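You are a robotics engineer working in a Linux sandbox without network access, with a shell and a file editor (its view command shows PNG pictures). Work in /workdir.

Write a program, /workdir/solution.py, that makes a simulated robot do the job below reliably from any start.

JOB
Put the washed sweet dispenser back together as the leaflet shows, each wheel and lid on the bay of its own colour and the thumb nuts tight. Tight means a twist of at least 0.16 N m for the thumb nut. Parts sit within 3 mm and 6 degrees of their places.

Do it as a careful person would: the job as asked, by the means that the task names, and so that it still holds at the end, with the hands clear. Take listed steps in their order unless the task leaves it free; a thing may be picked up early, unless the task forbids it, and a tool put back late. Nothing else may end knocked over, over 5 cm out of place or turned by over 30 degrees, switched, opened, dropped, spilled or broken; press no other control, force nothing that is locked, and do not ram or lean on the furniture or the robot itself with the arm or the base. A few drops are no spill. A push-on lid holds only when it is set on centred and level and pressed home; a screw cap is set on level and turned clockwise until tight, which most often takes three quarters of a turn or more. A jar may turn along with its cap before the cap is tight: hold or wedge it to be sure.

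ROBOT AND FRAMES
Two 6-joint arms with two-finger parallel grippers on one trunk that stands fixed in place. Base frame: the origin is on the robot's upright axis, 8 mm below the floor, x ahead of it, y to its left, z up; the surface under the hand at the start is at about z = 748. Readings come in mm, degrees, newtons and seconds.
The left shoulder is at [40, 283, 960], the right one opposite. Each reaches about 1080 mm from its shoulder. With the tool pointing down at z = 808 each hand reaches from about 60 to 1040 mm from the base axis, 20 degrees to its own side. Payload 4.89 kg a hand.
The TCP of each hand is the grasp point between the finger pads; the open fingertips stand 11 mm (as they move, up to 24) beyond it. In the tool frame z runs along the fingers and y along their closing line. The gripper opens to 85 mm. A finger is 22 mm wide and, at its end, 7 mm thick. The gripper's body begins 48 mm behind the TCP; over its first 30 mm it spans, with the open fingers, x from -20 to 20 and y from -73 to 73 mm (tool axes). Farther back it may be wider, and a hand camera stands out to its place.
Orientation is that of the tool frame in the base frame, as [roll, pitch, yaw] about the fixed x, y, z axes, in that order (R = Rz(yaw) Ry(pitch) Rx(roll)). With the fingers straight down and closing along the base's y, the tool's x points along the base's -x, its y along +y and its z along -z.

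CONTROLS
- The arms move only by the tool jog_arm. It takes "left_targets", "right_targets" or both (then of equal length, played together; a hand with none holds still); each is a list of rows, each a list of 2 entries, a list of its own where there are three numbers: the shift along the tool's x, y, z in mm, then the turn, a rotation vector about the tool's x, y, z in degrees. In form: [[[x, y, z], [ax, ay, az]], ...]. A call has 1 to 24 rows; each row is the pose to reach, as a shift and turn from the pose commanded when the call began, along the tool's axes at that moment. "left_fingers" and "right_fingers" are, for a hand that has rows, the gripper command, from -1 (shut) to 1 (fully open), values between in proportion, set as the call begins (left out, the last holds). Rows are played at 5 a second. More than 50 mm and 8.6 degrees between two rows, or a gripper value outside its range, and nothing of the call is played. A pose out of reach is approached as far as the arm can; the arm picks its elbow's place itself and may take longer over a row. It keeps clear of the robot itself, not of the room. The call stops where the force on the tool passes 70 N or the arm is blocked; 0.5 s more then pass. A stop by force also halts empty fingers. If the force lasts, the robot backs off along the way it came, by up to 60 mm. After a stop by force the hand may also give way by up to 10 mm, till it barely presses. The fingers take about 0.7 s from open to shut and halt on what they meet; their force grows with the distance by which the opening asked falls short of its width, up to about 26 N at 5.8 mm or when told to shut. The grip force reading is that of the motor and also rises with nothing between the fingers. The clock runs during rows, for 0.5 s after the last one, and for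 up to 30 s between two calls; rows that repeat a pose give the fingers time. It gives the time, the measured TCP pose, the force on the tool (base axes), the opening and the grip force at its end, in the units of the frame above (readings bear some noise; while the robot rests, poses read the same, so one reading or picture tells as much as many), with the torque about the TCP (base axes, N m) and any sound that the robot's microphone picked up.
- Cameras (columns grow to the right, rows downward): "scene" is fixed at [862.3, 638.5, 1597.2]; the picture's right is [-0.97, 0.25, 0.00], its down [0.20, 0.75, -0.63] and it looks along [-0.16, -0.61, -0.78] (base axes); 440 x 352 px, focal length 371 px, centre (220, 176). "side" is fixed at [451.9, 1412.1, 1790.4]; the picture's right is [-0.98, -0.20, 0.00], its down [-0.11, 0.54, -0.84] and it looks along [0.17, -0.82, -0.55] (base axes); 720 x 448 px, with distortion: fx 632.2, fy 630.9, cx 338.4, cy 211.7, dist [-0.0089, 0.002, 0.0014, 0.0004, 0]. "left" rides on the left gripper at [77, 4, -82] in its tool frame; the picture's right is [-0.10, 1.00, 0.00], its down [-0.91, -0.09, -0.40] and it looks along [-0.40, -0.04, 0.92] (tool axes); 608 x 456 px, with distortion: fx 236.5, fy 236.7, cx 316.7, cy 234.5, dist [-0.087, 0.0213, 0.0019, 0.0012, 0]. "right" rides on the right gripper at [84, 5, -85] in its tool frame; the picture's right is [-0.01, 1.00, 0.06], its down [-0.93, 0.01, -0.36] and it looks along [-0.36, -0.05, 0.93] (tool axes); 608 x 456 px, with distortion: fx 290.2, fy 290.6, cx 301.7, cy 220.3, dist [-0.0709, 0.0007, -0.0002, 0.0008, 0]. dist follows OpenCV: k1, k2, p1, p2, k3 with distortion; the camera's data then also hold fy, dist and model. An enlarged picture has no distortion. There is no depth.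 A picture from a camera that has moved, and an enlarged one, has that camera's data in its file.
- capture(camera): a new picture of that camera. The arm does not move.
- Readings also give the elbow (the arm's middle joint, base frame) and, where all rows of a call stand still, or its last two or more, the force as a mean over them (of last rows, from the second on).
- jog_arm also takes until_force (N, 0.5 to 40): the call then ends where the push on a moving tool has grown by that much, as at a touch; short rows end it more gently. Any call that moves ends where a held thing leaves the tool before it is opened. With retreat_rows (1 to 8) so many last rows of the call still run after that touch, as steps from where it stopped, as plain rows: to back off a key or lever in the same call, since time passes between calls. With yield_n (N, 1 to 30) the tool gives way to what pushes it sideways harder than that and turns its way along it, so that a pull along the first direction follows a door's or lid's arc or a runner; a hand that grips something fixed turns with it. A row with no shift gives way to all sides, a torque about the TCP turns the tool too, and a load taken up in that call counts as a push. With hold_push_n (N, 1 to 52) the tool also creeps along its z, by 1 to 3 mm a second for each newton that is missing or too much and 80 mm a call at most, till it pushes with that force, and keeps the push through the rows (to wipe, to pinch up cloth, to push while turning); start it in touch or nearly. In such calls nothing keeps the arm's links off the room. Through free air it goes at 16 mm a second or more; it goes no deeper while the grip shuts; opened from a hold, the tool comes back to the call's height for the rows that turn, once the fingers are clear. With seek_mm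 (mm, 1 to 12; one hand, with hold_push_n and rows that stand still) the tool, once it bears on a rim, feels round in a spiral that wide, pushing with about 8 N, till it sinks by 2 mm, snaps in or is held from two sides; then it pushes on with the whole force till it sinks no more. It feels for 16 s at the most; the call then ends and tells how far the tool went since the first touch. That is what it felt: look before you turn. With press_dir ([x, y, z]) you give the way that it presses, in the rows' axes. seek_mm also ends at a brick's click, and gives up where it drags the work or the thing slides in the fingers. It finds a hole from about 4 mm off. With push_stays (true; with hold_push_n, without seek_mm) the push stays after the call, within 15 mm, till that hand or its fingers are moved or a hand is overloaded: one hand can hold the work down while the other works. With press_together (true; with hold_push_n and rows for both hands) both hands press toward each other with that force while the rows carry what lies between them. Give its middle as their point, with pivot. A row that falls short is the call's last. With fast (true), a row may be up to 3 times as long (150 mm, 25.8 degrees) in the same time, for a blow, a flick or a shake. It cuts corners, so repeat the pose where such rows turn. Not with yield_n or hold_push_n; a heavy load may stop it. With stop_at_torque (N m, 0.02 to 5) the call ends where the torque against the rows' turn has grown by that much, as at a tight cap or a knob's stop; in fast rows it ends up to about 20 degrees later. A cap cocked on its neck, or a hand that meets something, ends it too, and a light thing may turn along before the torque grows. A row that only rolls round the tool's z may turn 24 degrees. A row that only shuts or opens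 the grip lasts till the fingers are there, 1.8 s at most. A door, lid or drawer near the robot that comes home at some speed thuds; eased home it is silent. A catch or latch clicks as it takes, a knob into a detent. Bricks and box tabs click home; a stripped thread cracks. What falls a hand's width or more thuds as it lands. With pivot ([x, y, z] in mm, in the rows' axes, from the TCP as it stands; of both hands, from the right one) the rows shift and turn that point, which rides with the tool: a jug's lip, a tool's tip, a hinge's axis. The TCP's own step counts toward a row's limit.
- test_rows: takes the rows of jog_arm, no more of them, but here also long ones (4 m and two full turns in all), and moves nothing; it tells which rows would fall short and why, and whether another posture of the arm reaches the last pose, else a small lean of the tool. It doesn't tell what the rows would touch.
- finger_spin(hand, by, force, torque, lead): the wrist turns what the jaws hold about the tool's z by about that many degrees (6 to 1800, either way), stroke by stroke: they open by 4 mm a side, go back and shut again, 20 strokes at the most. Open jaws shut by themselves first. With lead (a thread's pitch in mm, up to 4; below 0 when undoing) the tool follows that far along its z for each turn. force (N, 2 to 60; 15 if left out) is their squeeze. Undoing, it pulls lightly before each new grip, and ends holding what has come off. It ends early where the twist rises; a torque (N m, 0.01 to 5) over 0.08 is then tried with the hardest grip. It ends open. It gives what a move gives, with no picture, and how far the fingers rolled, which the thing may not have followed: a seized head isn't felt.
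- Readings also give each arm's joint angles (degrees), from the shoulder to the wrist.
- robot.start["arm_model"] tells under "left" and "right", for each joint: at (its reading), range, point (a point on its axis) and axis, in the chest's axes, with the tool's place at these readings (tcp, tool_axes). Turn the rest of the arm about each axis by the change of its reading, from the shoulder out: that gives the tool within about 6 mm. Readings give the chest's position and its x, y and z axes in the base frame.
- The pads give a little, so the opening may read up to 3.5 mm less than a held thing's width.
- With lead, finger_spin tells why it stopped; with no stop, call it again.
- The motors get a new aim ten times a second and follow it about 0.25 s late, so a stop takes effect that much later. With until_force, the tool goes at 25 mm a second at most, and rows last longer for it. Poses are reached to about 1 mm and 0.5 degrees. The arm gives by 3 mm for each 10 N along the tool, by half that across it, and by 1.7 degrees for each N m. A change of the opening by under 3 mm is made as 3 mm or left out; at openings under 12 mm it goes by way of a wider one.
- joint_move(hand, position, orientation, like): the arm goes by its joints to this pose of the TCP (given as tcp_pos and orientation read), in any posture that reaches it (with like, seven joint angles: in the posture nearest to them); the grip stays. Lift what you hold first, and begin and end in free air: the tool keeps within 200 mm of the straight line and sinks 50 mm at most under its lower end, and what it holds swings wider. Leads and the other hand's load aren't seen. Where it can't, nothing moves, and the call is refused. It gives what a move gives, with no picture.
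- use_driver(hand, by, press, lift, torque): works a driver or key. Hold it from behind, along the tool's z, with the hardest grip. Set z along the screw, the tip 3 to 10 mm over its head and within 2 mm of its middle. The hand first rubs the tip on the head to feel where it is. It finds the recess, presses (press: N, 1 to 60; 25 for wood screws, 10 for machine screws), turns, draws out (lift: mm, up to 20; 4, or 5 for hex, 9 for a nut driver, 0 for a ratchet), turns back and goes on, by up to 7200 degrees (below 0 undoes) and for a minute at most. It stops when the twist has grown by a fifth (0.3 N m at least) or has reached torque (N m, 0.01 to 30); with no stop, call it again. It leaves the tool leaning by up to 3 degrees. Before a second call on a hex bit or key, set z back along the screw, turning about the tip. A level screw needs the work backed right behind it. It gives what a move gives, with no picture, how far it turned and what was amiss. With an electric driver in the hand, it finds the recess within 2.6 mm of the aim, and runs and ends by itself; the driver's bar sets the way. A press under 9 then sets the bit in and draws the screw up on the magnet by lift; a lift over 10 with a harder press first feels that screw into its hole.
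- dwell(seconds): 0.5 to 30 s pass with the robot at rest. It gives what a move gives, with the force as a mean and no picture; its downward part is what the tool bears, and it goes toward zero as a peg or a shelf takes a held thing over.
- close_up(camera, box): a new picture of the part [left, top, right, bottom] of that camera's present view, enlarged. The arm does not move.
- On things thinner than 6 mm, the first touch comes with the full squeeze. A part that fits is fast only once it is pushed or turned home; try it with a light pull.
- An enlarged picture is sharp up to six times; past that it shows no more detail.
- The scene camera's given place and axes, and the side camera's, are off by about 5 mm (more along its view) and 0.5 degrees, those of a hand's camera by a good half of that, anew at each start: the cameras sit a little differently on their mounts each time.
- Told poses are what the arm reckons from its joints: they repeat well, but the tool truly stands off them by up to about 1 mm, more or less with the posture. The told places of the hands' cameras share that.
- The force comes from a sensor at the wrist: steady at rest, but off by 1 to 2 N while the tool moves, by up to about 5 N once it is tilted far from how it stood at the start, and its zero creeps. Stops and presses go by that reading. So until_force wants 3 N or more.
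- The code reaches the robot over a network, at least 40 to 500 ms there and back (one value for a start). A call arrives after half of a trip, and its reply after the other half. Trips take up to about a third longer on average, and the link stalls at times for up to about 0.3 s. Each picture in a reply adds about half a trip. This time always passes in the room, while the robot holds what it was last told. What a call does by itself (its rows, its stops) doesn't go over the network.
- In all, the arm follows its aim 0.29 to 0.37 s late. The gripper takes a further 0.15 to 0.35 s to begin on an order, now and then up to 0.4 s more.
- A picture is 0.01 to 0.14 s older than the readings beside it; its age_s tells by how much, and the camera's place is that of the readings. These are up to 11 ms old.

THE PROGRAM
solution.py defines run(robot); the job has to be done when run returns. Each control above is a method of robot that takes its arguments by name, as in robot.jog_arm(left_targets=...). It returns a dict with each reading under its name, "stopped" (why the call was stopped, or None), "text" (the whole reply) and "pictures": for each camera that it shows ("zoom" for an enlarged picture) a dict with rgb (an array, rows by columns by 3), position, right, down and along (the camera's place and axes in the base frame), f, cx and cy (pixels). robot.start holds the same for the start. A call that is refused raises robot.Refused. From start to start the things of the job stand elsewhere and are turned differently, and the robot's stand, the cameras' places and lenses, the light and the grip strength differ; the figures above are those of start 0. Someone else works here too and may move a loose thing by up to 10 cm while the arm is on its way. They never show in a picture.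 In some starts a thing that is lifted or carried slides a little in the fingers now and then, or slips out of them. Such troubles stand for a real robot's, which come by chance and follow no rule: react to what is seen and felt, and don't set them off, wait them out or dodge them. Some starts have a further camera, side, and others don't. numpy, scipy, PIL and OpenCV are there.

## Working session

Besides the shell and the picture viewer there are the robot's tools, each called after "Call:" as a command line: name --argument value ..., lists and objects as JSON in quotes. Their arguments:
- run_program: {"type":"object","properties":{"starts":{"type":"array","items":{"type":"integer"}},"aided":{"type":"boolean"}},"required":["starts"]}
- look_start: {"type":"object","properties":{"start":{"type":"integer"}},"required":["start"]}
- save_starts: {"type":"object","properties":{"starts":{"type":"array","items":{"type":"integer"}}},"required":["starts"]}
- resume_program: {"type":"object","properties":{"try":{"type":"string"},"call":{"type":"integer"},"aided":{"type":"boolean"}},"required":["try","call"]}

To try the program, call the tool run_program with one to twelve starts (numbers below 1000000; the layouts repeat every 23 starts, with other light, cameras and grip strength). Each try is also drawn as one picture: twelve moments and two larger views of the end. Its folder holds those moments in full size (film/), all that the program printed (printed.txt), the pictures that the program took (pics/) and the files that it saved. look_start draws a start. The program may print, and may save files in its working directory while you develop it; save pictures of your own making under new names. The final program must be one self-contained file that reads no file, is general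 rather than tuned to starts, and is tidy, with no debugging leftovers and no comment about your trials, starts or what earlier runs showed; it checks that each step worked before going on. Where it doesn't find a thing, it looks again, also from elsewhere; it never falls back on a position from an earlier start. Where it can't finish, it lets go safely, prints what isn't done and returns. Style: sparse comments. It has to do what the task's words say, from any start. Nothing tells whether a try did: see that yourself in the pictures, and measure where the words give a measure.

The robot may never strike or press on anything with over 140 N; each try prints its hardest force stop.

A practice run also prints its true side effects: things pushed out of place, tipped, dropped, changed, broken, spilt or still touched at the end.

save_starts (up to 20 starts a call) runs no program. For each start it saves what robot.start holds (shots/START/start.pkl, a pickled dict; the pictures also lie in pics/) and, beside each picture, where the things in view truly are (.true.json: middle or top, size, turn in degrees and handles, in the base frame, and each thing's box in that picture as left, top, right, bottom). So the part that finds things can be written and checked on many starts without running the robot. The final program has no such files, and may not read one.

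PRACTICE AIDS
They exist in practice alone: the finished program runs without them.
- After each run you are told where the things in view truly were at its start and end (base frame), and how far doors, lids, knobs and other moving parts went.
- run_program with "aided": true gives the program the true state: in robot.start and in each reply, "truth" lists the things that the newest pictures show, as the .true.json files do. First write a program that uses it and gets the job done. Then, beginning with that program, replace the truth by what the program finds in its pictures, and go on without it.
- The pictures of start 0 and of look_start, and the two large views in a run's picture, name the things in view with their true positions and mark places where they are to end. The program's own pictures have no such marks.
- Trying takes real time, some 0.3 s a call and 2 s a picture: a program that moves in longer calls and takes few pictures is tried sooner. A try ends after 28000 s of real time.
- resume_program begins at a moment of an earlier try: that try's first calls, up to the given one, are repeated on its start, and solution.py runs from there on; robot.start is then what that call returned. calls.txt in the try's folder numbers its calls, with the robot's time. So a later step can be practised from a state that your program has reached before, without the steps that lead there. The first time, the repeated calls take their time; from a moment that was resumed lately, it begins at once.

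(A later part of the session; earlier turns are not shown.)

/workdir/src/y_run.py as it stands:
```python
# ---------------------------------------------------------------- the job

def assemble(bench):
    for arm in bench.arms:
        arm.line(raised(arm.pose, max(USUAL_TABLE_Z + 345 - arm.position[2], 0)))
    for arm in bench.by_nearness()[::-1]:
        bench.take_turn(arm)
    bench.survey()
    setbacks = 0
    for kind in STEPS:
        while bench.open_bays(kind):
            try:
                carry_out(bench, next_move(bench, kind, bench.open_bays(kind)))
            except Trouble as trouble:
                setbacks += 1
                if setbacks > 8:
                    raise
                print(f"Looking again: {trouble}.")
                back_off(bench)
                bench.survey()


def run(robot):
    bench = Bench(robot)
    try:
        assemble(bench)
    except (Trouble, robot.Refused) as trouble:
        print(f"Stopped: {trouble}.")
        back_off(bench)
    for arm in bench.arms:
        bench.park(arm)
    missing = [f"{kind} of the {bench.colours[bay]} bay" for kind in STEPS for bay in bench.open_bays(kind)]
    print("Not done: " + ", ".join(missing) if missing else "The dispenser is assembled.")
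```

Call:
run_program --starts '[2,3,7,10,11,13]' --aided true

```text
start 2: the program ran to its end; ended at 1380 s after 429 calls; force stops 0; side effects: none; picture: runs/014_start2/film.png
truly, at the start (base frame, mm): catch cup middle [386.0, -6.0, 760.0], turned 76.0 degrees; spout middle [744.0, 92.0, 758.0], turned -154.0 degrees; portion wheel middle [846.0, 106.0, 751.0], turned -167.0 degrees; hopper middle [828.0, -204.0, 787.0], turned 55.0 degrees; hopper lid middle [815.0, -82.0, 754.0], turned 128.0 degrees; catch cup middle [835.0, 24.0, 760.0], turned 176.0 degrees; spout middle [429.0, -235.0, 758.0], turned -13.0 degrees; portion wheel middle [403.0, -117.0, 751.0], turned -7.0 degrees; hopper middle [715.0, -248.0, 787.0], turned -69.0 degrees; hopper lid middle [928.0, -1.0, 754.0], turned -49.0 degrees; catch cup middle [650.0, 67.0, 760.0], turned 68.0 degrees; spout middle [352.0, -200.0, 758.0], turned 4.0 degrees; portion wheel middle [614.0, -239.0, 751.0], turned -125.0 degrees; hopper middle [972.0, -128.0, 787.0], turned 56.0 degrees; hopper lid middle [551.0, 63.0, 754.0], turned 14.0 degrees; thumb nut middle [763.0, 40.0, 750.0], turned 64.0 degrees
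truly, at the end (base frame, mm): catch cup middle [516.0, -74.0, 768.0], turned 76.0 degrees; spout middle [699.0, -61.0, 811.0], turned -170.0 degrees; portion wheel middle [709.0, -118.0, 841.0], turned -170.0 degrees; hopper middle [620.0, -134.0, 896.0], turned 56.0 degrees; hopper lid middle [711.0, -118.0, 947.0], turned 127.0 degrees; catch cup middle [695.0, -41.0, 768.0], turned 178.0 degrees; spout middle [520.0, -93.0, 811.0], turned -170.0 degrees; portion wheel middle [620.0, -135.0, 841.0], turned -170.0 degrees; hopper middle [531.0, -149.0, 896.0], turned -69.0 degrees; hopper lid middle [620.0, -134.0, 947.0], turned -48.0 degrees; catch cup middle [606.0, -57.0, 768.0], turned 69.0 degrees; spout middle [609.0, -77.0, 811.0], turned -170.0 degrees; portion wheel middle [530.0, -150.0, 841.0], turned -49.0 degrees; hopper middle [711.0, -118.0, 896.0], turned 82.0 degrees; hopper lid middle [531.0, -150.0, 947.0], turned 14.0 degrees; thumb nut middle [763.0, 40.0, 750.0], turned 64.0 degrees
[270] Looking again: the hopper is not in the fingers.
[427] Looking again: the nut did not get tight.
[428] Stopped: the nut is not in the fingers.
[429]  handling of the above exception, another exception occurred:

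Traceback (most recent call last):
  File "solution.py", line 1508, in run
    try: plain_run(Spy(robot))
         ~~~~~~~~~^^^^^^^^^^^^
  File "solution.py", line 1440, in run
    back_off(bench)
    ~~~~~~~~^^^^^^^
  File "solution.py", line 1404, in back_off
    lower(bench, arm, goal, heading)
    ~~~~~^^^^^^^^^^^^^^^^^^^^^^^^^^^
  File "solution.py", line 1479, in g
    r = f(*a, **k)
  File "solution.py", line 1357, in lower
    check_grip(arm)
    ~~~~~~~~~~^^^^^
  File "solution.py", line 1301, in check_grip
    raise Trouble(f"the {arm.grasp.kind} is not in the fingers")
<run_path>.Trouble: the nut is not in the fingers

rods [[709.0, -118.0], [619.0, -134.0], [530.0, -150.0]] yaw -170 z [768, 811, 840, 895, 946, 967]

start 3: the program ran to its end; ended at 715 s after 274 calls; force stops 0; side effects: none; picture: runs/014_start3/film.png
truly, at the start (base frame, mm): catch cup middle [445.0, -558.0, 752.0], turned -44.0 degrees; spout middle [590.0, -733.0, 751.0], turned 134.0 degrees; portion wheel middle [502.0, -656.0, 744.0], turned 132.0 degrees; hopper middle [804.0, -543.0, 778.0], turned 39.0 degrees; hopper lid middle [619.0, -199.0, 746.0], turned 123.0 degrees; catch cup middle [907.0, -395.0, 752.0], turned 102.0 degrees; spout middle [566.0, -341.0, 751.0], turned -121.0 degrees; portion wheel middle [550.0, -590.0, 744.0], turned -29.0 degrees; hopper middle [691.0, -600.0, 778.0], turned -107.0 degrees; hopper lid middle [598.0, -272.0, 746.0], turned -174.0 degrees; catch cup middle [702.0, -707.0, 752.0], turned 120.0 degrees; spout middle [511.0, -334.0, 751.0], turned -114.0 degrees; portion wheel middle [695.0, -115.0, 744.0], turned -135.0 degrees; hopper middle [956.0, -278.0, 778.0], turned -127.0 degrees; hopper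 lid middle [787.0, -145.0, 746.0], turned 129.0 degrees; thumb nut middle [882.0, -275.0, 743.0], turned 161.0 degrees
truly, at the end (base frame, mm): catch cup middle [648.0, -392.0, 760.0], turned -41.0 degrees; spout middle [590.0, -733.0, 751.0], turned 134.0 degrees; portion wheel middle [502.0, -656.0, 744.0], turned 132.0 degrees; hopper middle [804.0, -543.0, 778.0], turned 39.0 degrees; hopper lid middle [619.0, -199.0, 746.0], turned 123.0 degrees; catch cup middle [705.0, -326.0, 760.0], turned 152.0 degrees; spout middle [566.0, -341.0, 751.0], turned -121.0 degrees; portion wheel middle [550.0, -590.0, 744.0], turned -29.0 degrees; hopper middle [691.0, -600.0, 778.0], turned -107.0 degrees; hopper lid middle [598.0, -272.0, 746.0], turned -174.0 degrees; catch cup middle [590.0, -456.0, 760.0], turned 124.0 degrees; spout middle [605.0, -469.0, 801.0], turned -131.0 degrees; portion wheel middle [695.0, -115.0, 744.0], turned -135.0 degrees; hopper middle [956.0, -278.0, 778.0], turned -127.0 degrees; hopper lid middle [787.0, -145.0, 746.0], turned 129.0 degrees; thumb nut middle [882.0, -275.0, 743.0], turned 161.0 degrees
[102] Looking again: a spout has been moved.
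[122] Looking again: a spout has been moved.
[158] Looking again: a spout has been moved.
[177] Looking again: a spout has been moved.
[196] Looking again: a spout has been moved.
[215] Looking again: a spout has been moved.
[234] Looking again: a spout has been moved.
[253] Looking again: a spout has been moved.
[272] Stopped: a spout has been moved.
[274] Not done: spout of the red bay, spout of the yellow bay, wheel of the red bay, wheel of the yellow bay, wheel of the green bay, hopper of the red bay, hopper of the yellow bay, hopper of the green bay, lid of the red bay, lid of the yellow bay, lid of the green bay, nut of the red bay, nut of the yellow bay, nut of the green bay
rods [[761.0, -375.0], [704.0, -440.0], [647.0, -506.0]] yaw -131 z [760, 801, 829, 881, 929, 949]

start 7: the program ran to its end; ended at 574 s after 211 calls; force stops 0; side effects: sd wheel2 is still touched; picture: runs/014_start7/film.png
truly, at the start (base frame, mm): catch cup middle [697.0, -806.0, 752.0], turned -47.0 degrees; spout middle [556.0, -291.0, 750.0], turned -125.0 degrees; portion wheel middle [764.0, -553.0, 743.0], turned -65.0 degrees; hopper middle [852.0, -371.0, 779.0], turned 123.0 degrees; hopper lid middle [745.0, -268.0, 745.0], turned 174.0 degrees; catch cup middle [829.0, -169.0, 752.0], turned -87.0 degrees; spout middle [519.0, -362.0, 750.0], turned -112.0 degrees; portion wheel middle [614.0, -196.0, 743.0], turned -17.0 degrees; hopper middle [619.0, -654.0, 779.0], turned -154.0 degrees; hopper lid middle [424.0, -534.0, 745.0], turned 168.0 degrees; catch cup middle [471.0, -651.0, 752.0], turned 129.0 degrees; spout middle [479.0, -412.0, 750.0], turned -93.0 degrees; portion wheel middle [757.0, -108.0, 743.0], turned 99.0 degrees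; hopper middle [889.0, -285.0, 779.0], turned 126.0 degrees; hopper lid middle [528.0, -702.0, 745.0], turned -134.0 degrees; thumb nut middle [660.0, -114.0, 742.0], turned 73.0 degrees
truly, at the end (base frame, mm): catch cup middle [582.0, -515.0, 760.0], turned -42.0 degrees; spout middle [601.0, -522.0, 803.0], turned -108.0 degrees; portion wheel middle [764.0, -553.0, 743.0], turned -65.0 degrees; hopper middle [852.0, -371.0, 779.0], turned 123.0 degrees; hopper lid middle [745.0, -268.0, 745.0], turned 174.0 degrees; catch cup middle [637.0, -341.0, 760.0], turned -78.0 degrees; spout middle [656.0, -347.0, 803.0], turned -108.0 degrees; portion wheel middle [614.0, -196.0, 743.0], turned -17.0 degrees; hopper middle [619.0, -654.0, 779.0], turned -154.0 degrees; hopper lid middle [424.0, -534.0, 745.0], turned 168.0 degrees; catch cup middle [609.0, -428.0, 760.0], turned 132.0 degrees; spout middle [629.0, -434.0, 803.0], turned -108.0 degrees; portion wheel middle [758.0, -108.0, 842.0], turned 100.0 degrees; hopper middle [889.0, -285.0, 779.0], turned 126.0 degrees; hopper lid middle [528.0, -702.0, 745.0], turned -134.0 degrees; thumb nut middle [660.0, -114.0, 742.0], turned 73.0 degrees
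[69] Looking again: the cup is not where it was.
[136] Looking again: a spout has been moved.
[155] Looking again: a spout has been moved.
[211] Looking again: no free way for the arm.
[211] Stopped: no free way for the arm.
[211] off
    lower(bench, arm, goal, heading)
    ~~~~~^^^^^^^^^^^^^^^^^^^^^^^^^^^
  File "solution.py", line 1479, in g
    r = f(*a, **k)
  File "solution.py", line 1355, in lower
    bench.travel(arm, raised(placing_pose(arm, goal, heading), rise))
    ~~~~~~~~~~~~^^^^^^^^^^^^^^^^^^^^^^^^^^^^^^^^^^^^^^^^^^^^^^^^^^^^^
  File "solution.py", line 1047, in travel
    arm.follow(find_path(arm.model, room, arm.pose, goal, hand, self.rng, arm.grasp and self.mat), opening)
               ~~~~~~~~~^^^^^^^^^^^^^^^^^^^^^^^^^^^^^^^^^^^^^^^^^^^^^^^^^^^^^^^^^^^^^^^^^^^^^^^^^
  File "solution.py", line 564, in find_path
    raise Trouble("no free way for the arm")
<run_path>.Trouble: no free way for the arm

rods [[712.0, -365.0], [684.0, -452.0], [656.0, -539.0]] yaw -108 z [760, 803, 832, 887, 938, 959]

start 10: the program ran to its end; ended at 1477 s after 418 calls; force stops 0; side effects: none; picture: runs/014_start10/film.png
truly, at the start (base frame, mm): catch cup middle [631.0, -141.0, 758.0], turned 38.0 degrees; spout middle [692.0, 178.0, 757.0], turned -157.0 degrees; portion wheel middle [938.0, 156.0, 750.0], turned 34.0 degrees; hopper middle [982.0, -151.0, 783.0], turned -169.0 degrees; hopper lid middle [409.0, 105.0, 752.0], turned 18.0 degrees; catch cup middle [836.0, -148.0, 758.0], turned -92.0 degrees; spout middle [656.0, 142.0, 757.0], turned -163.0 degrees; portion wheel middle [867.0, 49.0, 750.0], turned 120.0 degrees; hopper middle [496.0, -111.0, 783.0], turned 164.0 degrees; hopper lid middle [492.0, 136.0, 752.0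], turned 27.0 degrees; catch cup middle [564.0, 118.0, 758.0], turned 158.0 degrees; spout middle [352.0, -79.0, 757.0], turned 14.0 degrees; portion wheel middle [726.0, -147.0, 750.0], turned -143.0 degrees; hopper middle [916.0, -95.0, 783.0], turned 101.0 degrees; hopper lid middle [442.0, -320.0, 752.0], turned 18.0 degrees; thumb nut middle [877.0, 224.0, 749.0], turned -49.0 degrees
truly, at the end (base frame, mm): catch cup middle [575.0, 19.0, 766.0], turned -1.0 degrees; spout middle [579.0, 1.0, 805.0], turned -167.0 degrees; portion wheel middle [754.0, -12.0, 832.0], turned -46.0 degrees; hopper middle [591.0, -51.0, 883.0], turned -166.0 degrees; hopper lid middle [753.0, -11.0, 929.0], turned 22.0 degrees; catch cup middle [737.0, 58.0, 766.0], turned -69.0 degrees; spout middle [660.0, 21.0, 805.0], turned -167.0 degrees; portion wheel middle [673.0, -31.0, 832.0], turned 74.0 degrees; hopper middle [753.0, -12.0, 883.0], turned 168.0 degrees; hopper lid middle [672.0, -31.0, 929.0], turned 29.0 degrees; catch cup middle [656.0, 38.0, 766.0], turned 152.0 degrees; spout middle [741.0, 40.0, 805.0], turned -167.0 degrees; portion wheel middle [591.0, -51.0, 832.0], turned -166.0 degrees; hopper middle [672.0, -31.0, 883.0], turned 103.0 degrees; hopper lid middle [591.0, -51.0, 929.0], turned 21.0 degrees; thumb nut middle [591.0, -50.0, 949.0], turned -55.0 degrees
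[188] Looking again: the wheel is not where it was.
[418] The dispenser is assembled.
rods [[753.0, -12.0], [672.0, -32.0], [591.0, -51.0]] yaw -167 z [766, 806, 832, 883, 929, 948]

start 11: the program ran to its end; ended at 1653 s after 423 calls; force stops 0; side effects: none; picture: runs/014_start11/film.png
truly, at the start (base frame, mm): catch cup middle [679.0, -128.0, 751.0], turned -158.0 degrees; spout middle [881.0, -151.0, 750.0], turned 150.0 degrees; portion wheel middle [684.0, 419.0, 743.0], turned -134.0 degrees; hopper middle [943.0, 172.0, 775.0], turned -148.0 degrees; hopper lid middle [603.0, 241.0, 746.0], turned 70.0 degrees; catch cup middle [574.0, 406.0, 751.0], turned 92.0 degrees; spout middle [633.0, 130.0, 750.0], turned -72.0 degrees; portion wheel middle [671.0, 325.0, 743.0], turned -169.0 degrees; hopper middle [871.0, 343.0, 775.0], turned -179.0 degrees; hopper lid middle [839.0, -31.0, 746.0], turned -174.0 degrees; catch cup middle [651.0, 199.0, 751.0], turned 39.0 degrees; spout middle [628.0, -4.0, 750.0], turned -73.0 degrees; portion wheel middle [916.0, -4.0, 743.0], turned 5.0 degrees; hopper middle [836.0, 452.0, 775.0], turned -147.0 degrees; hopper lid middle [1061.0, -97.0, 746.0], turned 126.0 degrees; thumb nut middle [586.0, 153.0, 742.0], turned 151.0 degrees
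truly, at the end (base frame, mm): catch cup middle [720.0, 89.0, 759.0], turned -155.0 degrees; spout middle [761.0, 160.0, 796.0], turned -107.0 degrees; portion wheel middle [835.0, 220.0, 823.0], turned -107.0 degrees; hopper middle [786.0, 67.0, 871.0], turned -146.0 degrees; hopper lid middle [834.0, 220.0, 916.0], turned 69.0 degrees; catch cup middle [744.0, 165.0, 759.0], turned 95.0 degrees; spout middle [785.0, 235.0, 796.0], turned -107.0 degrees; portion wheel middle [810.0, 144.0, 823.0], turned 134.0 degrees; hopper middle [834.0, 221.0, 871.0], turned -178.0 degrees; hopper lid middle [809.0, 145.0, 916.0], turned 158.0 degrees; catch cup middle [768.0, 241.0, 759.0], turned 43.0 degrees; spout middle [737.0, 83.0, 796.0], turned -107.0 degrees; portion wheel middle [786.0, 68.0, 823.0], turned 13.0 degrees; hopper middle [810.0, 145.0, 871.0], turned -146.0 degrees; hopper lid middle [786.0, 67.0, 916.0], turned 159.0 degrees; thumb nut middle [810.0, 144.0, 934.0], turned -27.0 degrees
[423] The dispenser is assembled.
rods [[834.0, 221.0], [811.0, 144.0], [787.0, 68.0]] yaw -107 z [759, 797, 823, 871, 916, 934]

start 13: the program ran to its end; ended at 1000 s after 373 calls; force stops 0; side effects: none; picture: runs/014_start13/film.png
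truly, at the start (base frame, mm): catch cup middle [622.0, -286.0, 759.0], turned 64.0 degrees; spout middle [439.0, -195.0, 758.0], turned -27.0 degrees; portion wheel middle [506.0, -203.0, 751.0], turned 107.0 degrees; hopper middle [1018.0, 102.0, 784.0], turned 178.0 degrees; hopper lid middle [530.0, -309.0, 753.0], turned 6.0 degrees; catch cup middle [758.0, -234.0, 759.0], turned 117.0 degrees; spout middle [707.0, 46.0, 758.0], turned -154.0 degrees; portion wheel middle [961.0, -168.0, 751.0], turned 29.0 degrees; hopper middle [545.0, -31.0, 784.0], turned 70.0 degrees; hopper lid middle [864.0, -269.0, 753.0], turned 117.0 degrees; catch cup middle [759.0, 17.0, 759.0], turned -96.0 degrees; spout middle [664.0, -20.0, 758.0], turned -167.0 degrees; portion wheel middle [458.0, -19.0, 751.0], turned 169.0 degrees; hopper middle [1076.0, -320.0, 784.0], turned -154.0 degrees; hopper lid middle [912.0, -72.0, 753.0], turned -164.0 degrees; thumb nut middle [865.0, 75.0, 750.0], turned -33.0 degrees
truly, at the end (base frame, mm): catch cup middle [798.0, -74.0, 767.0], turned 55.0 degrees; spout middle [719.0, -107.0, 806.0], turned -169.0 degrees; portion wheel middle [812.0, -144.0, 834.0], turned 70.0 degrees; hopper middle [647.0, -176.0, 885.0], turned 148.0 degrees; hopper lid middle [530.0, -309.0, 753.0], turned 6.0 degrees; catch cup middle [633.0, -104.0, 767.0], turned -47.0 degrees; spout middle [802.0, -92.0, 806.0], turned -169.0 degrees; portion wheel middle [730.0, -161.0, 834.0], turned 70.0 degrees; hopper middle [811.0, -144.0, 885.0], turned 72.0 degrees; hopper lid middle [864.0, -269.0, 753.0], turned 117.0 degrees; catch cup middle [716.0, -90.0, 767.0], turned -98.0 degrees; spout middle [636.0, -123.0, 806.0], turned -169.0 degrees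; portion wheel middle [646.0, -176.0, 834.0], turned -170.0 degrees; hopper middle [1076.0, -320.0, 784.0], turned -154.0 degrees; hopper lid middle [912.0, -72.0, 753.0], turned -164.0 degrees; thumb nut middle [865.0, 75.0, 750.0], turned -33.0 degrees
[231] Looking again: no grip takes a hopper to its place.
[251] Looking again: no grip takes a hopper to its place.
[268] Looking again: no grip takes a hopper to its place.
[285] Looking again: no grip takes a hopper to its place.
[302] Looking again: no grip takes a hopper to its place.
[319] Looking again: no grip takes a hopper to its place.
[336] Looking again: no grip takes a hopper to its place.
[353] Looking again: no grip takes a hopper to its place.
[370] Stopped: no grip takes a hopper to its place.
[373] Not done: hopper of the yellow bay, lid of the red bay, lid of the yellow bay, lid of the green bay, nut of the red bay, nut of the yellow bay, nut of the green bay
rods [[811.0, -145.0], [728.0, -160.0], [646.0, -176.0]] yaw -169 z [767, 807, 833, 884, 931, 951]
```

```bash
cd /workdir
grep -v "jog_arm" runs/014_start11/trace.txt | cut -c1-210; grep -h "jog_arm" runs/014_*/trace.txt | sed 's/.* w [0-9.]* *//' | sed 's/[0-9.]\+/N/g' | sort | uniq -c | sort -rn
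```

```text
[50 134s] SURVEY 18 Frame(origin=array([745.5, 164.5, 735.4]), yaw=np.float64(342.7806895347611), scale=np.float64(0.888815482954991)) leaflet 1.10 w0.93 s0.81 w0.92 w0.90 s0.78 c0.70 c0.70 l0.95 c0.69 s0.76 h0
[50 134s] MOVE cup None [ 679.6 -128.1  735.4] -> 2 [721.8  87.9 743.3] left grip 160.0 tilt -12.0 cost 1
[55 170s]   seen cup 0.65 [ 0.1 -0.   0. ] err [ 0.8 -0.1  0.4] tilt 0 dyaw 4.7
[61 184s]   in hand cup 0.73 [-1.  -0.   1.1] [-0.  -0.2  0. ] err [ 1.7  0.  -0.5] tilt 0 dyaw 7.5
[65 195s]   down cup [ 0.6  0.4 -1.3]
[67 199s] MOVE cup None [574.7 406.9 735.4] -> 1 [745.5 164.5 743.3] left grip 160.0 tilt -12.0 cost 1
[71 211s]   seen cup 0.74 [ 0.2 -0.6  0. ] err [0.9 0.3 0.4] tilt 0 dyaw 6.0
[77 224s]   in hand cup 0.71 [-1.1 -0.   1.1] [ 0.  -0.4  0. ] err [ 2.  -0.5 -0.1] tilt 0 dyaw -2.6
[81 236s]   down cup [ 1.4  0.1 -1. ]
[83 240s] MOVE cup None [651.6 198.7 735.4] -> 0 [769.2 241.  743.3] left grip 150.0 tilt -12.0 cost 1
[87 250s]   seen cup 0.68 [ 0.1 -0.2  0. ] err [ 0.7 -0.5  0.4] tilt 0 dyaw 1.0
[93 262s]   in hand cup 0.76 [-1.2  0.   0.8] [-0.  -0.6  0. ] err [ 1.7 -0.6  0.2] tilt 0 dyaw -9.4
[97 274s]   down cup [ 0.9 -0.1 -1. ]
[99 278s] MOVE spout None [623.4  -5.  735.4] -> 2 [733.9  84.1 782.3] left grip 180.0 tilt -12.0 cost 8
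[103 288s]   seen spout 0.69 [0.4 0.1 0. ] err [-4.1 -0.9  0.4] tilt 0 dyaw -0.2
[109 301s]   in hand spout 0.41 [-1.4  0.   0.9] [-0.   0.1 -0. ] err [-3.2  1.6 -0.8] tilt 0 dyaw -0.6
[115 312s]   in hand spout 0.38 [-0.  -0.   0.2] [-0.  -0.1 -0. ] err [-3.   0.7  0.1] tilt 1 dyaw -0.5
[119 322s]   down spout [ 0.4  0.4 -0.6]
[121 326s] MOVE spout None [628.4 128.7 735.4] -> 0 [781.4 237.3 782.3] left grip 180.0 tilt -12.0 cost 8
[125 335s]   seen spout 0.76 [0.1 0.1 0. ] err [-4.5 -1.2  0.4] tilt 0 dyaw 0.1
[131 349s]   in hand spout 0.46 [-1.  -0.   1.3] [-0.   0.1 -0. ] err [-3.   1.1 -0.5] tilt 0 dyaw -0.6
[135 359s]   down spout [ 0.5 -0.5 -1.1]
[137 363s] MOVE spout None [ 883.7 -146.3  735.4] -> None [ 637.7 -180.1  735.4] right grip 0.0 tilt -12.0 cost 9
[143 383s]   seen spout 0.72 [-0.1 -0.8  0. ] err [2.6 3.9 0.4] tilt 0 dyaw -1.2
[149 396s]   in hand spout 0.67 [-1.4 -0.   2. ] [-0.  1. -0.] err [ 3.7  5.1 -1.1] tilt 0 dyaw 1.2
[151 405s]   down spout [ 0.1  0.  -1.4]
[153 409s] MOVE spout None [ 637.7 -180.1  735.4] -> 1 [758.3 160.1 781.9] right grip 180.0 tilt -12.0 cost 8
[158 424s]   seen spout 0.60 [-0.6 -0.5  0. ] err [3.  4.4 0.4] tilt 0 dyaw -0.3
[164 440s]   in hand spout 0.41 [-1.5  0.   1.6] [-0.   0.4 -0. ] err [-3.7  1.  -1.2] tilt 0 dyaw 0.6
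[168 450s]   down spout [-0.6  0.4 -0.8]
[170 454s] MOVE wheel red [684.4 419.1 735.4] -> 0 [834.3 220.9 814.2] left grip 170.0 tilt 30.0 cost 8
[176 475s]   seen wheel 0.94 [-0.5  0.4  0. ] err [-0.2  0.5  0.9] tilt 0 dyaw -0.1
[182 489s]   in hand wheel 0.85 [-0.1  0.  -0.1] [-0.   0.5  0. ] err [-0.3  0.7  0.8] tilt 0 dyaw -0.3
[188 500s]   in hand wheel 0.84 [0.3 0.  0. ] [-0.  -1.6  0. ] err [0.2 0.3 0.9] tilt 2 dyaw -0.2
[192 513s]   down wheel [ 0.5 -0.2  0.4]
[194 518s] MOVE wheel green [916.   -4.2 735.4] -> 2 [787.2  67.1 813.8] right grip 60.0 tilt 30.0 cost 9
[201 542s]   seen wheel 0.92 [ 0.2 -0.4  0. ] err [ 0.2 -0.6  0.9] tilt 0 dyaw 0.0
[207 555s]   in hand wheel 0.83 [-0.5 -0.   0.6] [-0.   0.8  0. ] err [ 0.4  0.  -0.4] tilt 0 dyaw -0.4
[209 566s]   down wheel [-0.5  0.8  0. ]
[211 570s] MOVE wheel yellow [670.9 324.6 735.4] -> 1 [810.5 144.3 814.2] left grip 320.0 tilt 30.0 cost 11
[218 593s]   seen wheel 0.91 [-0.8 -0.2  0. ] err [-0.9 -0.6  0.9] tilt 0 dyaw 0.5
[226 619s]   in hand wheel 0.84 [ 0.2 -0.  -0.4] [-0.   0.5  0. ] err [-0.5  0.9  0.9] tilt 0 dyaw -0.5
[232 630s]   in hand wheel 0.82 [-0.3  0.   0.2] [ 0.  -1.3 -0. ] err [-0.6  0.3  0.2] tilt 2 dyaw -0.0
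[237 640s]   in hand wheel 0.84 [ 0.1 -0.   0.1] [-0.  -0.8 -0. ] err [-0.1  0.4  0.5] tilt 2 dyaw -0.4
[241 653s]   down wheel [-0.3  0.   0.4]
[243 658s] MOVE hopper None [836.  452.6 735.4] -> 1 [810.5 144.3 831.2] left grip 120.0 tilt 0.0 cost 1
[248 676s]   seen hopper 0.57 [ 0.1 -0.9  0. ] err [ 0.1 -0.3  0.5] tilt 0 dyaw -1.3
[254 691s]   in hand hopper 0.48 [ 0.1  0.  -0.1] [ 0.   0.1 -0. ] err [-0.4 -0.5  0.2] tilt 0 dyaw -0.5
[258 704s]   down hopper [-0.2  0.5  0.4]
[260 709s] MOVE hopper None [871.1 343.5 735.4] -> 0 [834.3 220.9 831.2] left grip 90.0 tilt 0.0 cost 1
[264 718s]   seen hopper 0.51 [-0.4 -0.4  0. ] err [-0.3  0.2  0.5] tilt 0 dyaw 0.7
[270 733s]   in hand hopper 0.38 [ 0.1 -0.  -0.2] [0.  0.2 0. ] err [ 0.5 -0.3  0.4] tilt 0 dyaw 0.2
[274 745s]   down hopper [-0.5  0.5  0.7]
[276 750s] MOVE hopper None [943.3 172.5 735.4] -> 2 [786.8  67.7 831.2] left grip 310.0 tilt 12.0 cost 1
[282 769s]   seen hopper 0.51 [-0.2  0.2  0. ] err [0.  0.7 0.5] tilt 0 dyaw 4.3
[288 784s]   in hand hopper 0.40 [ 0.5 -0.  -0.2] [-0.   0.4  0. ] err [-0.7  0.7  0.4] tilt 0 dyaw -1.4
[292 796s]   down hopper [ 0.  -0.3  0.4]
[294 802s] MOVE lid red [603.  241.2 735.4] -> 0 [834.3 220.9 905.1] left grip 150.0 tilt -6.0 cost 3
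[299 817s]   seen lid 0.81 [ 0.1 -0.2  0. ] err [ 0.1 -0.1  0.2] tilt 0 dyaw -5.2
[305 831s]   in hand lid 0.75 [-0.3  0.  -0.5] [-0.  -0.1 -0. ] err [ 0.4 -0.6  1.1] tilt 0 dyaw -6.0
[309 841s]   down lid [ 0.7 -0.5  0.2]
[311 845s] MOVE lid yellow [839.7 -30.5 735.4] -> 1 [810.5 144.3 905.1] left grip 160.0 tilt -12.0 cost 4
[315 855s]   seen lid 0.81 [ 0.5 -0.2  0. ] err [1.2 0.4 0.2] tilt 0 dyaw -6.0
[321 869s]   in hand lid 0.81 [-0.3  0.  -0.2] [ 0.  -0.1  0. ] err [ 0.9 -0.4  0.4] tilt 0 dyaw -5.2
[325 879s]   down lid [-0.2 -0.4  0.3]
[327 883s] MOVE lid green [1061.5  -96.3  735.4] -> 2 [787.2  67.1 904.6] right grip 30.0 tilt 48.0 cost 8
[333 902s]   seen lid 0.92 [-0.2 -0.8  0. ] err [ 0.3 -0.1  0.2] tilt 0 dyaw -0.8
[339 917s]   in hand lid 0.87 [-0.2 -0.   0.7] [0.  0.2 0. ] err [ 0.4  0.1 -0.7] tilt 0 dyaw -6.4
[343 927s]   down lid [-0.3  0.1 -0. ]
[345 931s] MOVE nut None [586.  152.5 735.4] -> 1 [810.5 144.3 926.7] left grip 120.0 tilt 0.0 cost 7
[351 950s]   seen nut 0.84 [ 0.7 -0.3  0. ] err [ 0.7 -0.8  1. ] tilt 0 dyaw -14.6
[357 964s]   in hand nut 0.77 [ 0.5 -0.   0.8] [-0.  0.  0.] err [ 1.  -0.1  0.2] tilt 0 dyaw 14.6
[359 968s]   down nut [-0.3  0.2  7.5]
[360 1034s]    finger_spin l [810.3 144.9 958.7] F [-0.3 -0.7 -0.1] w 40.5 fingers rolled: 1020.0 | strokes: 7
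[361 1099s]    finger_spin l [809.5 144.3 955.8] F [0.4 0.6 0.1] w 40.5 fingers rolled: 900.0 | strokes: 6
[362 1147s]    finger_spin l [810.4 144.7 954. ] F [-0.2  0.3  0.7] w 39.6 fingers rolled: 421.0 | strokes: 5 | stopped: the twist at the wrist rose to the torque asked for
[364 1151s] MOVE nut None [ 789.7 -100.9  735.4] -> 0 [834.3 220.9 926.7] left grip 120.0 tilt 0.0 cost 8
[368 1162s]   seen nut 0.85 [ 0.3 -0.8  0. ] 
[374 1177s]   in hand nut 0.82 [-0.6 -0.   0. ] [-0.  0.  0.] 
[378 1186s]   down nut [-0.7  0.1  8.6]
[379 1251s]    finger_spin l [833.9 220.8 959.3] F [-0.3  0.1  0.1] w 40.5 fingers rolled: 1010.0 | strokes: 7
[380 1315s]    finger_spin l [833.8 221.5 956.3] F [-0.2 -0.1  0.6] w 40.5 fingers rolled: 900.0 | strokes: 6
[381 1374s]    finger_spin l [835. 221. 955.] F [-0.5  0.1  0.3] w 39.6 fingers rolled: 541.0 | strokes: 6 | stopped: the twist at the wrist rose to the torque asked for
[383 1377s] MOVE nut None [916.1 -96.8 735.4] -> None [ 637.7 -180.1  735.4] right grip 180.0 tilt -12.0 cost 12
[389 1397s]   seen nut 0.90 [-0.8 -0.8  0. ] 
[395 1410s]   in hand nut 0.96 [-1.6 -0.   2.2] [-0.  -0.3 -0. ] 
[399 1422s]   down nut [-0.2 -0.2 -2.6]
[401 1427s] MOVE nut None [ 637.7 -180.1  735.4] -> 2 [786.8  67.7 926.7] left grip 150.0 tilt 0.0 cost 6
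[407 1445s]   seen nut 0.86 [-0.7 -0.3  0. ] 
[413 1459s]   in hand nut 0.71 [ 0.7  0.  -0.4] [-0.  -0.1  0. ] 
[417 1468s]   down nut [-0.1  0.1  8.4]
[418 1534s]    finger_spin l [786.   67.8 956.9] F [-0.4  0.   0.7] w 40.5 fingers rolled: 1050.0 | strokes: 7
[419 1597s]    finger_spin l [786.2  67.6 954.8] F [-0.6 -0.4  0.6] w 39.2 fingers rolled: 900.0 | strokes: 6
[420 1644s]    finger_spin l [785.4  68.  952.2] F [-0.5  0.1  0.5] w 39.2 fingers rolled: 382.0 | strokes: 5 | stopped: the twist at the wrist rose to the torque asked for
[423 1653s] PRINT The dispenser is assembled.
[423 1653s] cpu 59.104747129
    924 right joints allow a turn about the tool's z of: [N, -N]
    531 left joints allow a turn about the tool's z of: [N, -N]
     49 right joints allow a turn about the tool's z of: [N, -N] | stopped in row N (right hand): the force on the tool changed by as much as was asked; the commanded pose now lies on the row's line, as far along as the tool got
     44 left joints allow a turn about the tool's z of: [N, -N] | stopped in row N (left hand): the force on the tool changed by as much as was asked; the commanded pose now lies on the row's line, as far along as the tool got
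      1 right joints allow a turn about the tool's z of: [N, N]
      1 right joints allow a turn about the tool's z of: [N, -N] | stopped in row N (right hand): the held thing left the tool; the commanded pose is now the measured one
```

```bash
cd /workdir && awk '$1>="[255" && $1<="[300" && length($1)==4' runs/014_start2/trace.txt | cut -c1-200; echo; tail -42 runs/014_start2/trace.txt | head -22| cut -c1-260
```

```text
[255 594s]    jog_arm l [ 618.9 -127.  1013.6] F [-0.7 -0.2  0.9] w 62.0 left joints allow a turn about the tool's z of: [310.0, -30.0]
[256 596s]    jog_arm l [ 617.9 -126.9 1013.7] F [-0.5  0.2  1.1] w 62.0 left joints allow a turn about the tool's z of: [310.0, -30.0]
[257 604s]    jog_arm l [ 618.8 -128.   853. ] F [-0.6 -0.4  2.3] w 62.0 left joints allow a turn about the tool's z of: [310.0, -30.0] | stopped in row 18 (left hand): the force on the tool changed b
[257 604s]   down wheel [0.9 0.2 0.8]
[258 605s]    jog_arm l [ 618.8 -128.   853. ] F [-0.7 -0.6  1.2] w 72.4 left joints allow a turn about the tool's z of: [310.0, -30.0]
[259 608s]    jog_arm l [ 618.1 -128.4 1014.2] F [-0.5  0.   0.6] w 72.4 left joints allow a turn about the tool's z of: [310.0, -30.0]
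[259 608s] MOVE hopper None [ 971.3 -127.4  740.7] -> 2 [ 529.7 -150.1  849.7] right grip 200.0 tilt -18.0 cost 1
[260 614s]    jog_arm l [ 330.4  544.9 1171.9] F [ 0.3 -0.3 -0.4] w 72.4 left joints allow a turn about the tool's z of: [120.0, -220.0]
[261 616s]    jog_arm l [ 329.5  546.1 1170.9] F [-0.4 -0.4 -0.6] w 72.4 left joints allow a turn about the tool's z of: [120.0, -220.0]
[262 622s]    jog_arm r [ 933.1 -151.5  942.5] F [-0.3 -0.1 -0.1] w 77.2 right joints allow a turn about the tool's z of: [180.0, -160.0]
[263 623s]    jog_arm r [ 968.5 -129.6  927.7] F [-0.7 -0.3 -0.6] w 77.2 right joints allow a turn about the tool's z of: [180.0, -160.0]
[265 628s]    jog_arm r [ 968.7 -128.7  865.9] F [-0.6 -0.2 -0.3] w 77.2 right joints allow a turn about the tool's z of: [180.0, -160.0]
[266 628s]   seen hopper 0.42 [-0.4 -0.4  0. ] err [-1.2  0.2 -0.7] tilt 0 dyaw 4.1
[267 632s]    jog_arm r [ 968.6 -128.3  828.1] F [ 0.  -0.4 -0.3] w 76.8 right joints allow a turn about the tool's z of: [180.0, -160.0]
[268 634s]    jog_arm r [ 968.4 -128.2  828.1] F [ 0.1 -0.6 -0.3] w 60.5 right joints allow a turn about the tool's z of: [180.0, -160.0]
[269 635s]    jog_arm r [ 968.6 -127.4  828.3] F [-0.2 -0.8  0.1] w 60.5 right joints allow a turn about the tool's z of: [180.0, -160.0]
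[270 637s]    jog_arm r [ 968.2 -129.2  899.1] F [-0.1 -0.1 -0.9] w 7.2 right joints allow a turn about the tool's z of: [180.0, -160.0] | stopped in row 6 (right hand): the held thing left the tool; 
[270 637s] PRINT Looking again: the hopper is not in the fingers.
[271 639s]    jog_arm r [ 968.3 -129.1  898.9] F [-0.7 -0.2 -0.8] w 16.8 right joints allow a turn about the tool's z of: [180.0, -160.0]
[272 640s]    jog_arm r [ 968.3 -129.1  898.9] F [-0.7 -0.1 -0.7] w 16.8 right joints allow a turn about the tool's z of: [180.0, -160.0]
[273 646s]    jog_arm r [ 413.2  -37.3 1101.8] F [ 2.9  0.8 -3.3] w 16.8 right joints allow a turn about the tool's z of: [160.0, -180.0]
[275 648s]    jog_arm r [ 546.5   -6.1 1106.6] F [ 1.8  0.3 -2.4] w 16.8 right joints allow a turn about the tool's z of: [160.0, -180.0]
[277 651s]    jog_arm r [ 688.6   26.7 1104.7] F [ 1.1 -0.1 -1.6] w 16.8 right joints allow a turn about the tool's z of: [170.0, -180.0]
[279 658s]    jog_arm r [ 787.5   29.6 1089.3] F [1.2 0.  0.3] w 16.8 right joints allow a turn about the tool's z of: [60.0, -280.0]
[280 660s]    jog_arm r [ 868.3   -7.8 1082.5] F [ 0.4 -0.6  0.4] w 16.8 right joints allow a turn about the tool's z of: [30.0, -310.0]
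[282 663s]    jog_arm r [ 953.6 -203.1 1100.6] F [-0.2  0.4  0.5] w 16.8 right joints allow a turn about the tool's z of: [30.0, -310.0]
[284 666s]    jog_arm r [ 799.  -215.9 1107.6] F [ 0.2  0.4 -0.7] w 16.8 right joints allow a turn about the tool's z of: [30.0, -310.0]
[286 670s]    jog_arm r [ 596.3 -271.6 1108.3] F [ 0.5 -0.2 -1.1] w 16.8 right joints allow a turn about the tool's z of: [30.0, -310.0]
[288 673s]    jog_arm r [ 403.2 -324.  1107.3] F [ 0.5  0.  -0.3] w 16.8 right joints allow a turn about the tool's z of: [50.0, -300.0]
[289 673s] SURVEY 18 Frame(origin=array([605.8, -57.9, 740.7]), yaw=np.float64(280.14985832614815), scale=np.float64(1.0108328856704898)) leaflet 1.04 l0.90 l0.90 l0.89 h0.50 h0.50 h0.48 n0.88 n0.85 n
[289 673s] MOVE hopper None [ 714.2 -247.2  740.7] -> 2 [ 529.7 -150.1  849.7] right grip 260.0 tilt 12.0 cost 1
[290 684s]    jog_arm r [ 582.  -278.5 1005.4] F [ 2.3  0.6 -1.2] w 76.8 right joints allow a turn about the tool's z of: [160.0, -180.0]
[291 689s]    jog_arm r [ 714.8 -246.1  927.5] F [ 0.8 -0.1 -2.3] w 76.8 right joints allow a turn about the tool's z of: [240.0, -100.0]
[293 693s]    jog_arm r [ 714.3 -245.8  865.2] F [ 0.9  0.1 -1.4] w 76.8 right joints allow a turn about the tool's z of: [240.0, -100.0]
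[294 693s]   seen hopper 0.55 [ 0.4 -0.7  0. ] err [-0.3  0.1 -0.7] tilt 0 dyaw 9.3
[295 697s]    jog_arm r [ 715.4 -246.1  827.3] F [ 1.   0.1 -2.1] w 76.8 right joints allow a turn about the tool's z of: [240.0, -100.0]
[296 699s]    jog_arm r [ 715.4 -246.1  827.6] F [ 0.9  0.2 -1.3] w 60.5 right joints allow a turn about the tool's z of: [240.0, -100.0]
[297 700s]    jog_arm r [ 715.2 -246.1  827.8] F [ 0.6  0.4 -1.5] w 60.5 right joints allow a turn about the tool's z of: [240.0, -100.0]
[298 703s]    jog_arm r [ 714.7 -245.8  926.5] F [ 1.   0.2 -3.4] w 60.5 right joints allow a turn about the tool's z of: [240.0, -100.0]
[299 707s]    jog_arm r [ 529.2 -148.8 1079.2] F [ 1.3  0.3 -2.5] w 60.5 right joints allow a turn about the tool's z of: [230.0, -110.0]
[300 707s]   in hand hopper 0.36 [ 0.3  0.  -0.2] [ 0.  -0.1 -0. ] err [-1.  0. -0.] tilt 1 dyaw 9.2

[413 1157s]    jog_arm l [314.8 -35.1 794.4] F [ 0.9  0.1 -0.4] w 47.2 left joints allow a turn about the tool's z of: [160.0, -190.0]
[414 1157s]   seen nut 0.84 [0.9 0.3 0. ] 
[415 1160s]    jog_arm l [316.  -35.2 767. ] F [ 0.5  0.  -0.5] w 47.2 left joints allow a turn about the tool's z of: [160.0, -190.0]
[416 1162s]    jog_arm l [316.  -35.3 767. ] F [ 0.4 -0.3 -0.5] w 30.8 left joints allow a turn about the tool's z of: [160.0, -190.0]
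[417 1163s]    jog_arm l [316.  -35.2 767. ] F [ 0.3 -0.1 -0.4] w 30.8 left joints allow a turn about the tool's z of: [160.0, -190.0]
[418 1166s]    jog_arm l [315.6 -34.9 868. ] F [ 0.8 -0.2 -1.3] w 30.8 left joints allow a turn about the tool's z of: [160.0, -190.0]
[419 1171s]    jog_arm l [ 709.2 -118.3 1018.6] F [ 0.6  0.  -1. ] w 30.8 left joints allow a turn about the tool's z of: [140.0, -200.0]
[420 1171s]   in hand nut 0.82 [-0.1 -0.  -0.2] [-0.   0.1  0. ] 
[421 1173s]    jog_arm l [ 709.5 -117.4 1017.9] F [ 0.6 -0.4 -1.9] w 30.8 left joints allow a turn about the tool's z of: [140.0, -200.0]
[422 1174s]    jog_arm l [ 709.7 -117.4 1018.9] F [ 0.8 -0.1 -1.8] w 30.8 left joints allow a turn about the tool's z of: [140.0, -200.0]
[423 1176s]    jog_arm l [ 709.6 -117.4 1018.8] F [ 0.5  0.1 -1.7] w 30.8 left joints allow a turn about the tool's z of: [140.0, -200.0]
[424 1178s]    jog_arm l [ 709.2 -117.4  995.7] F [ 0.7 -0.2  0.1] w 29.6 left joints allow a turn about the tool's z of: [140.0, -200.0] | stopped in row 4 (left hand): the force on the tool changed by as much as was asked; the commanded pose now lies on the 
[424 1178s]   down nut [ 0.3 -0.2 10.5]
[425 1243s]    finger_spin l [ 710.7 -116.7  996.6] F [ 0.5  0.5 -1. ] w 45.2 fingers rolled: 1020.0 | strokes: 7
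[426 1308s]    finger_spin l [ 709.6 -117.6  997.1] F [ 0.6  0.  -0.4] w 45.2 fingers rolled: 900.0 | strokes: 6
[427 1372s]    finger_spin l [ 710.3 -116.6  996.7] F [-0.1  0.1 -0.1] w 45.2 fingers rolled: 900.0 | strokes: 6
[427 1372s] PRINT Looking again: the nut did not get tight.
[428 1378s]    jog_arm l [276.6  -8.7 867.1] F [ 0.6 -0.6 -0.5] w 45.2 left joints allow a turn about the tool's z of: [40.0, -300.0]
[428 1378s] PRINT Stopped: the nut is not in the fingers.
[429 1380s]    jog_arm l [276.8  -7.7 867.1] F [ 0.4 -0.1 -0.7] w 45.2 left joints allow a turn about the tool's z of: [40.0, -300.0]
[429 1380s] PRINT  handling of the above exception, another exception occurred:
```

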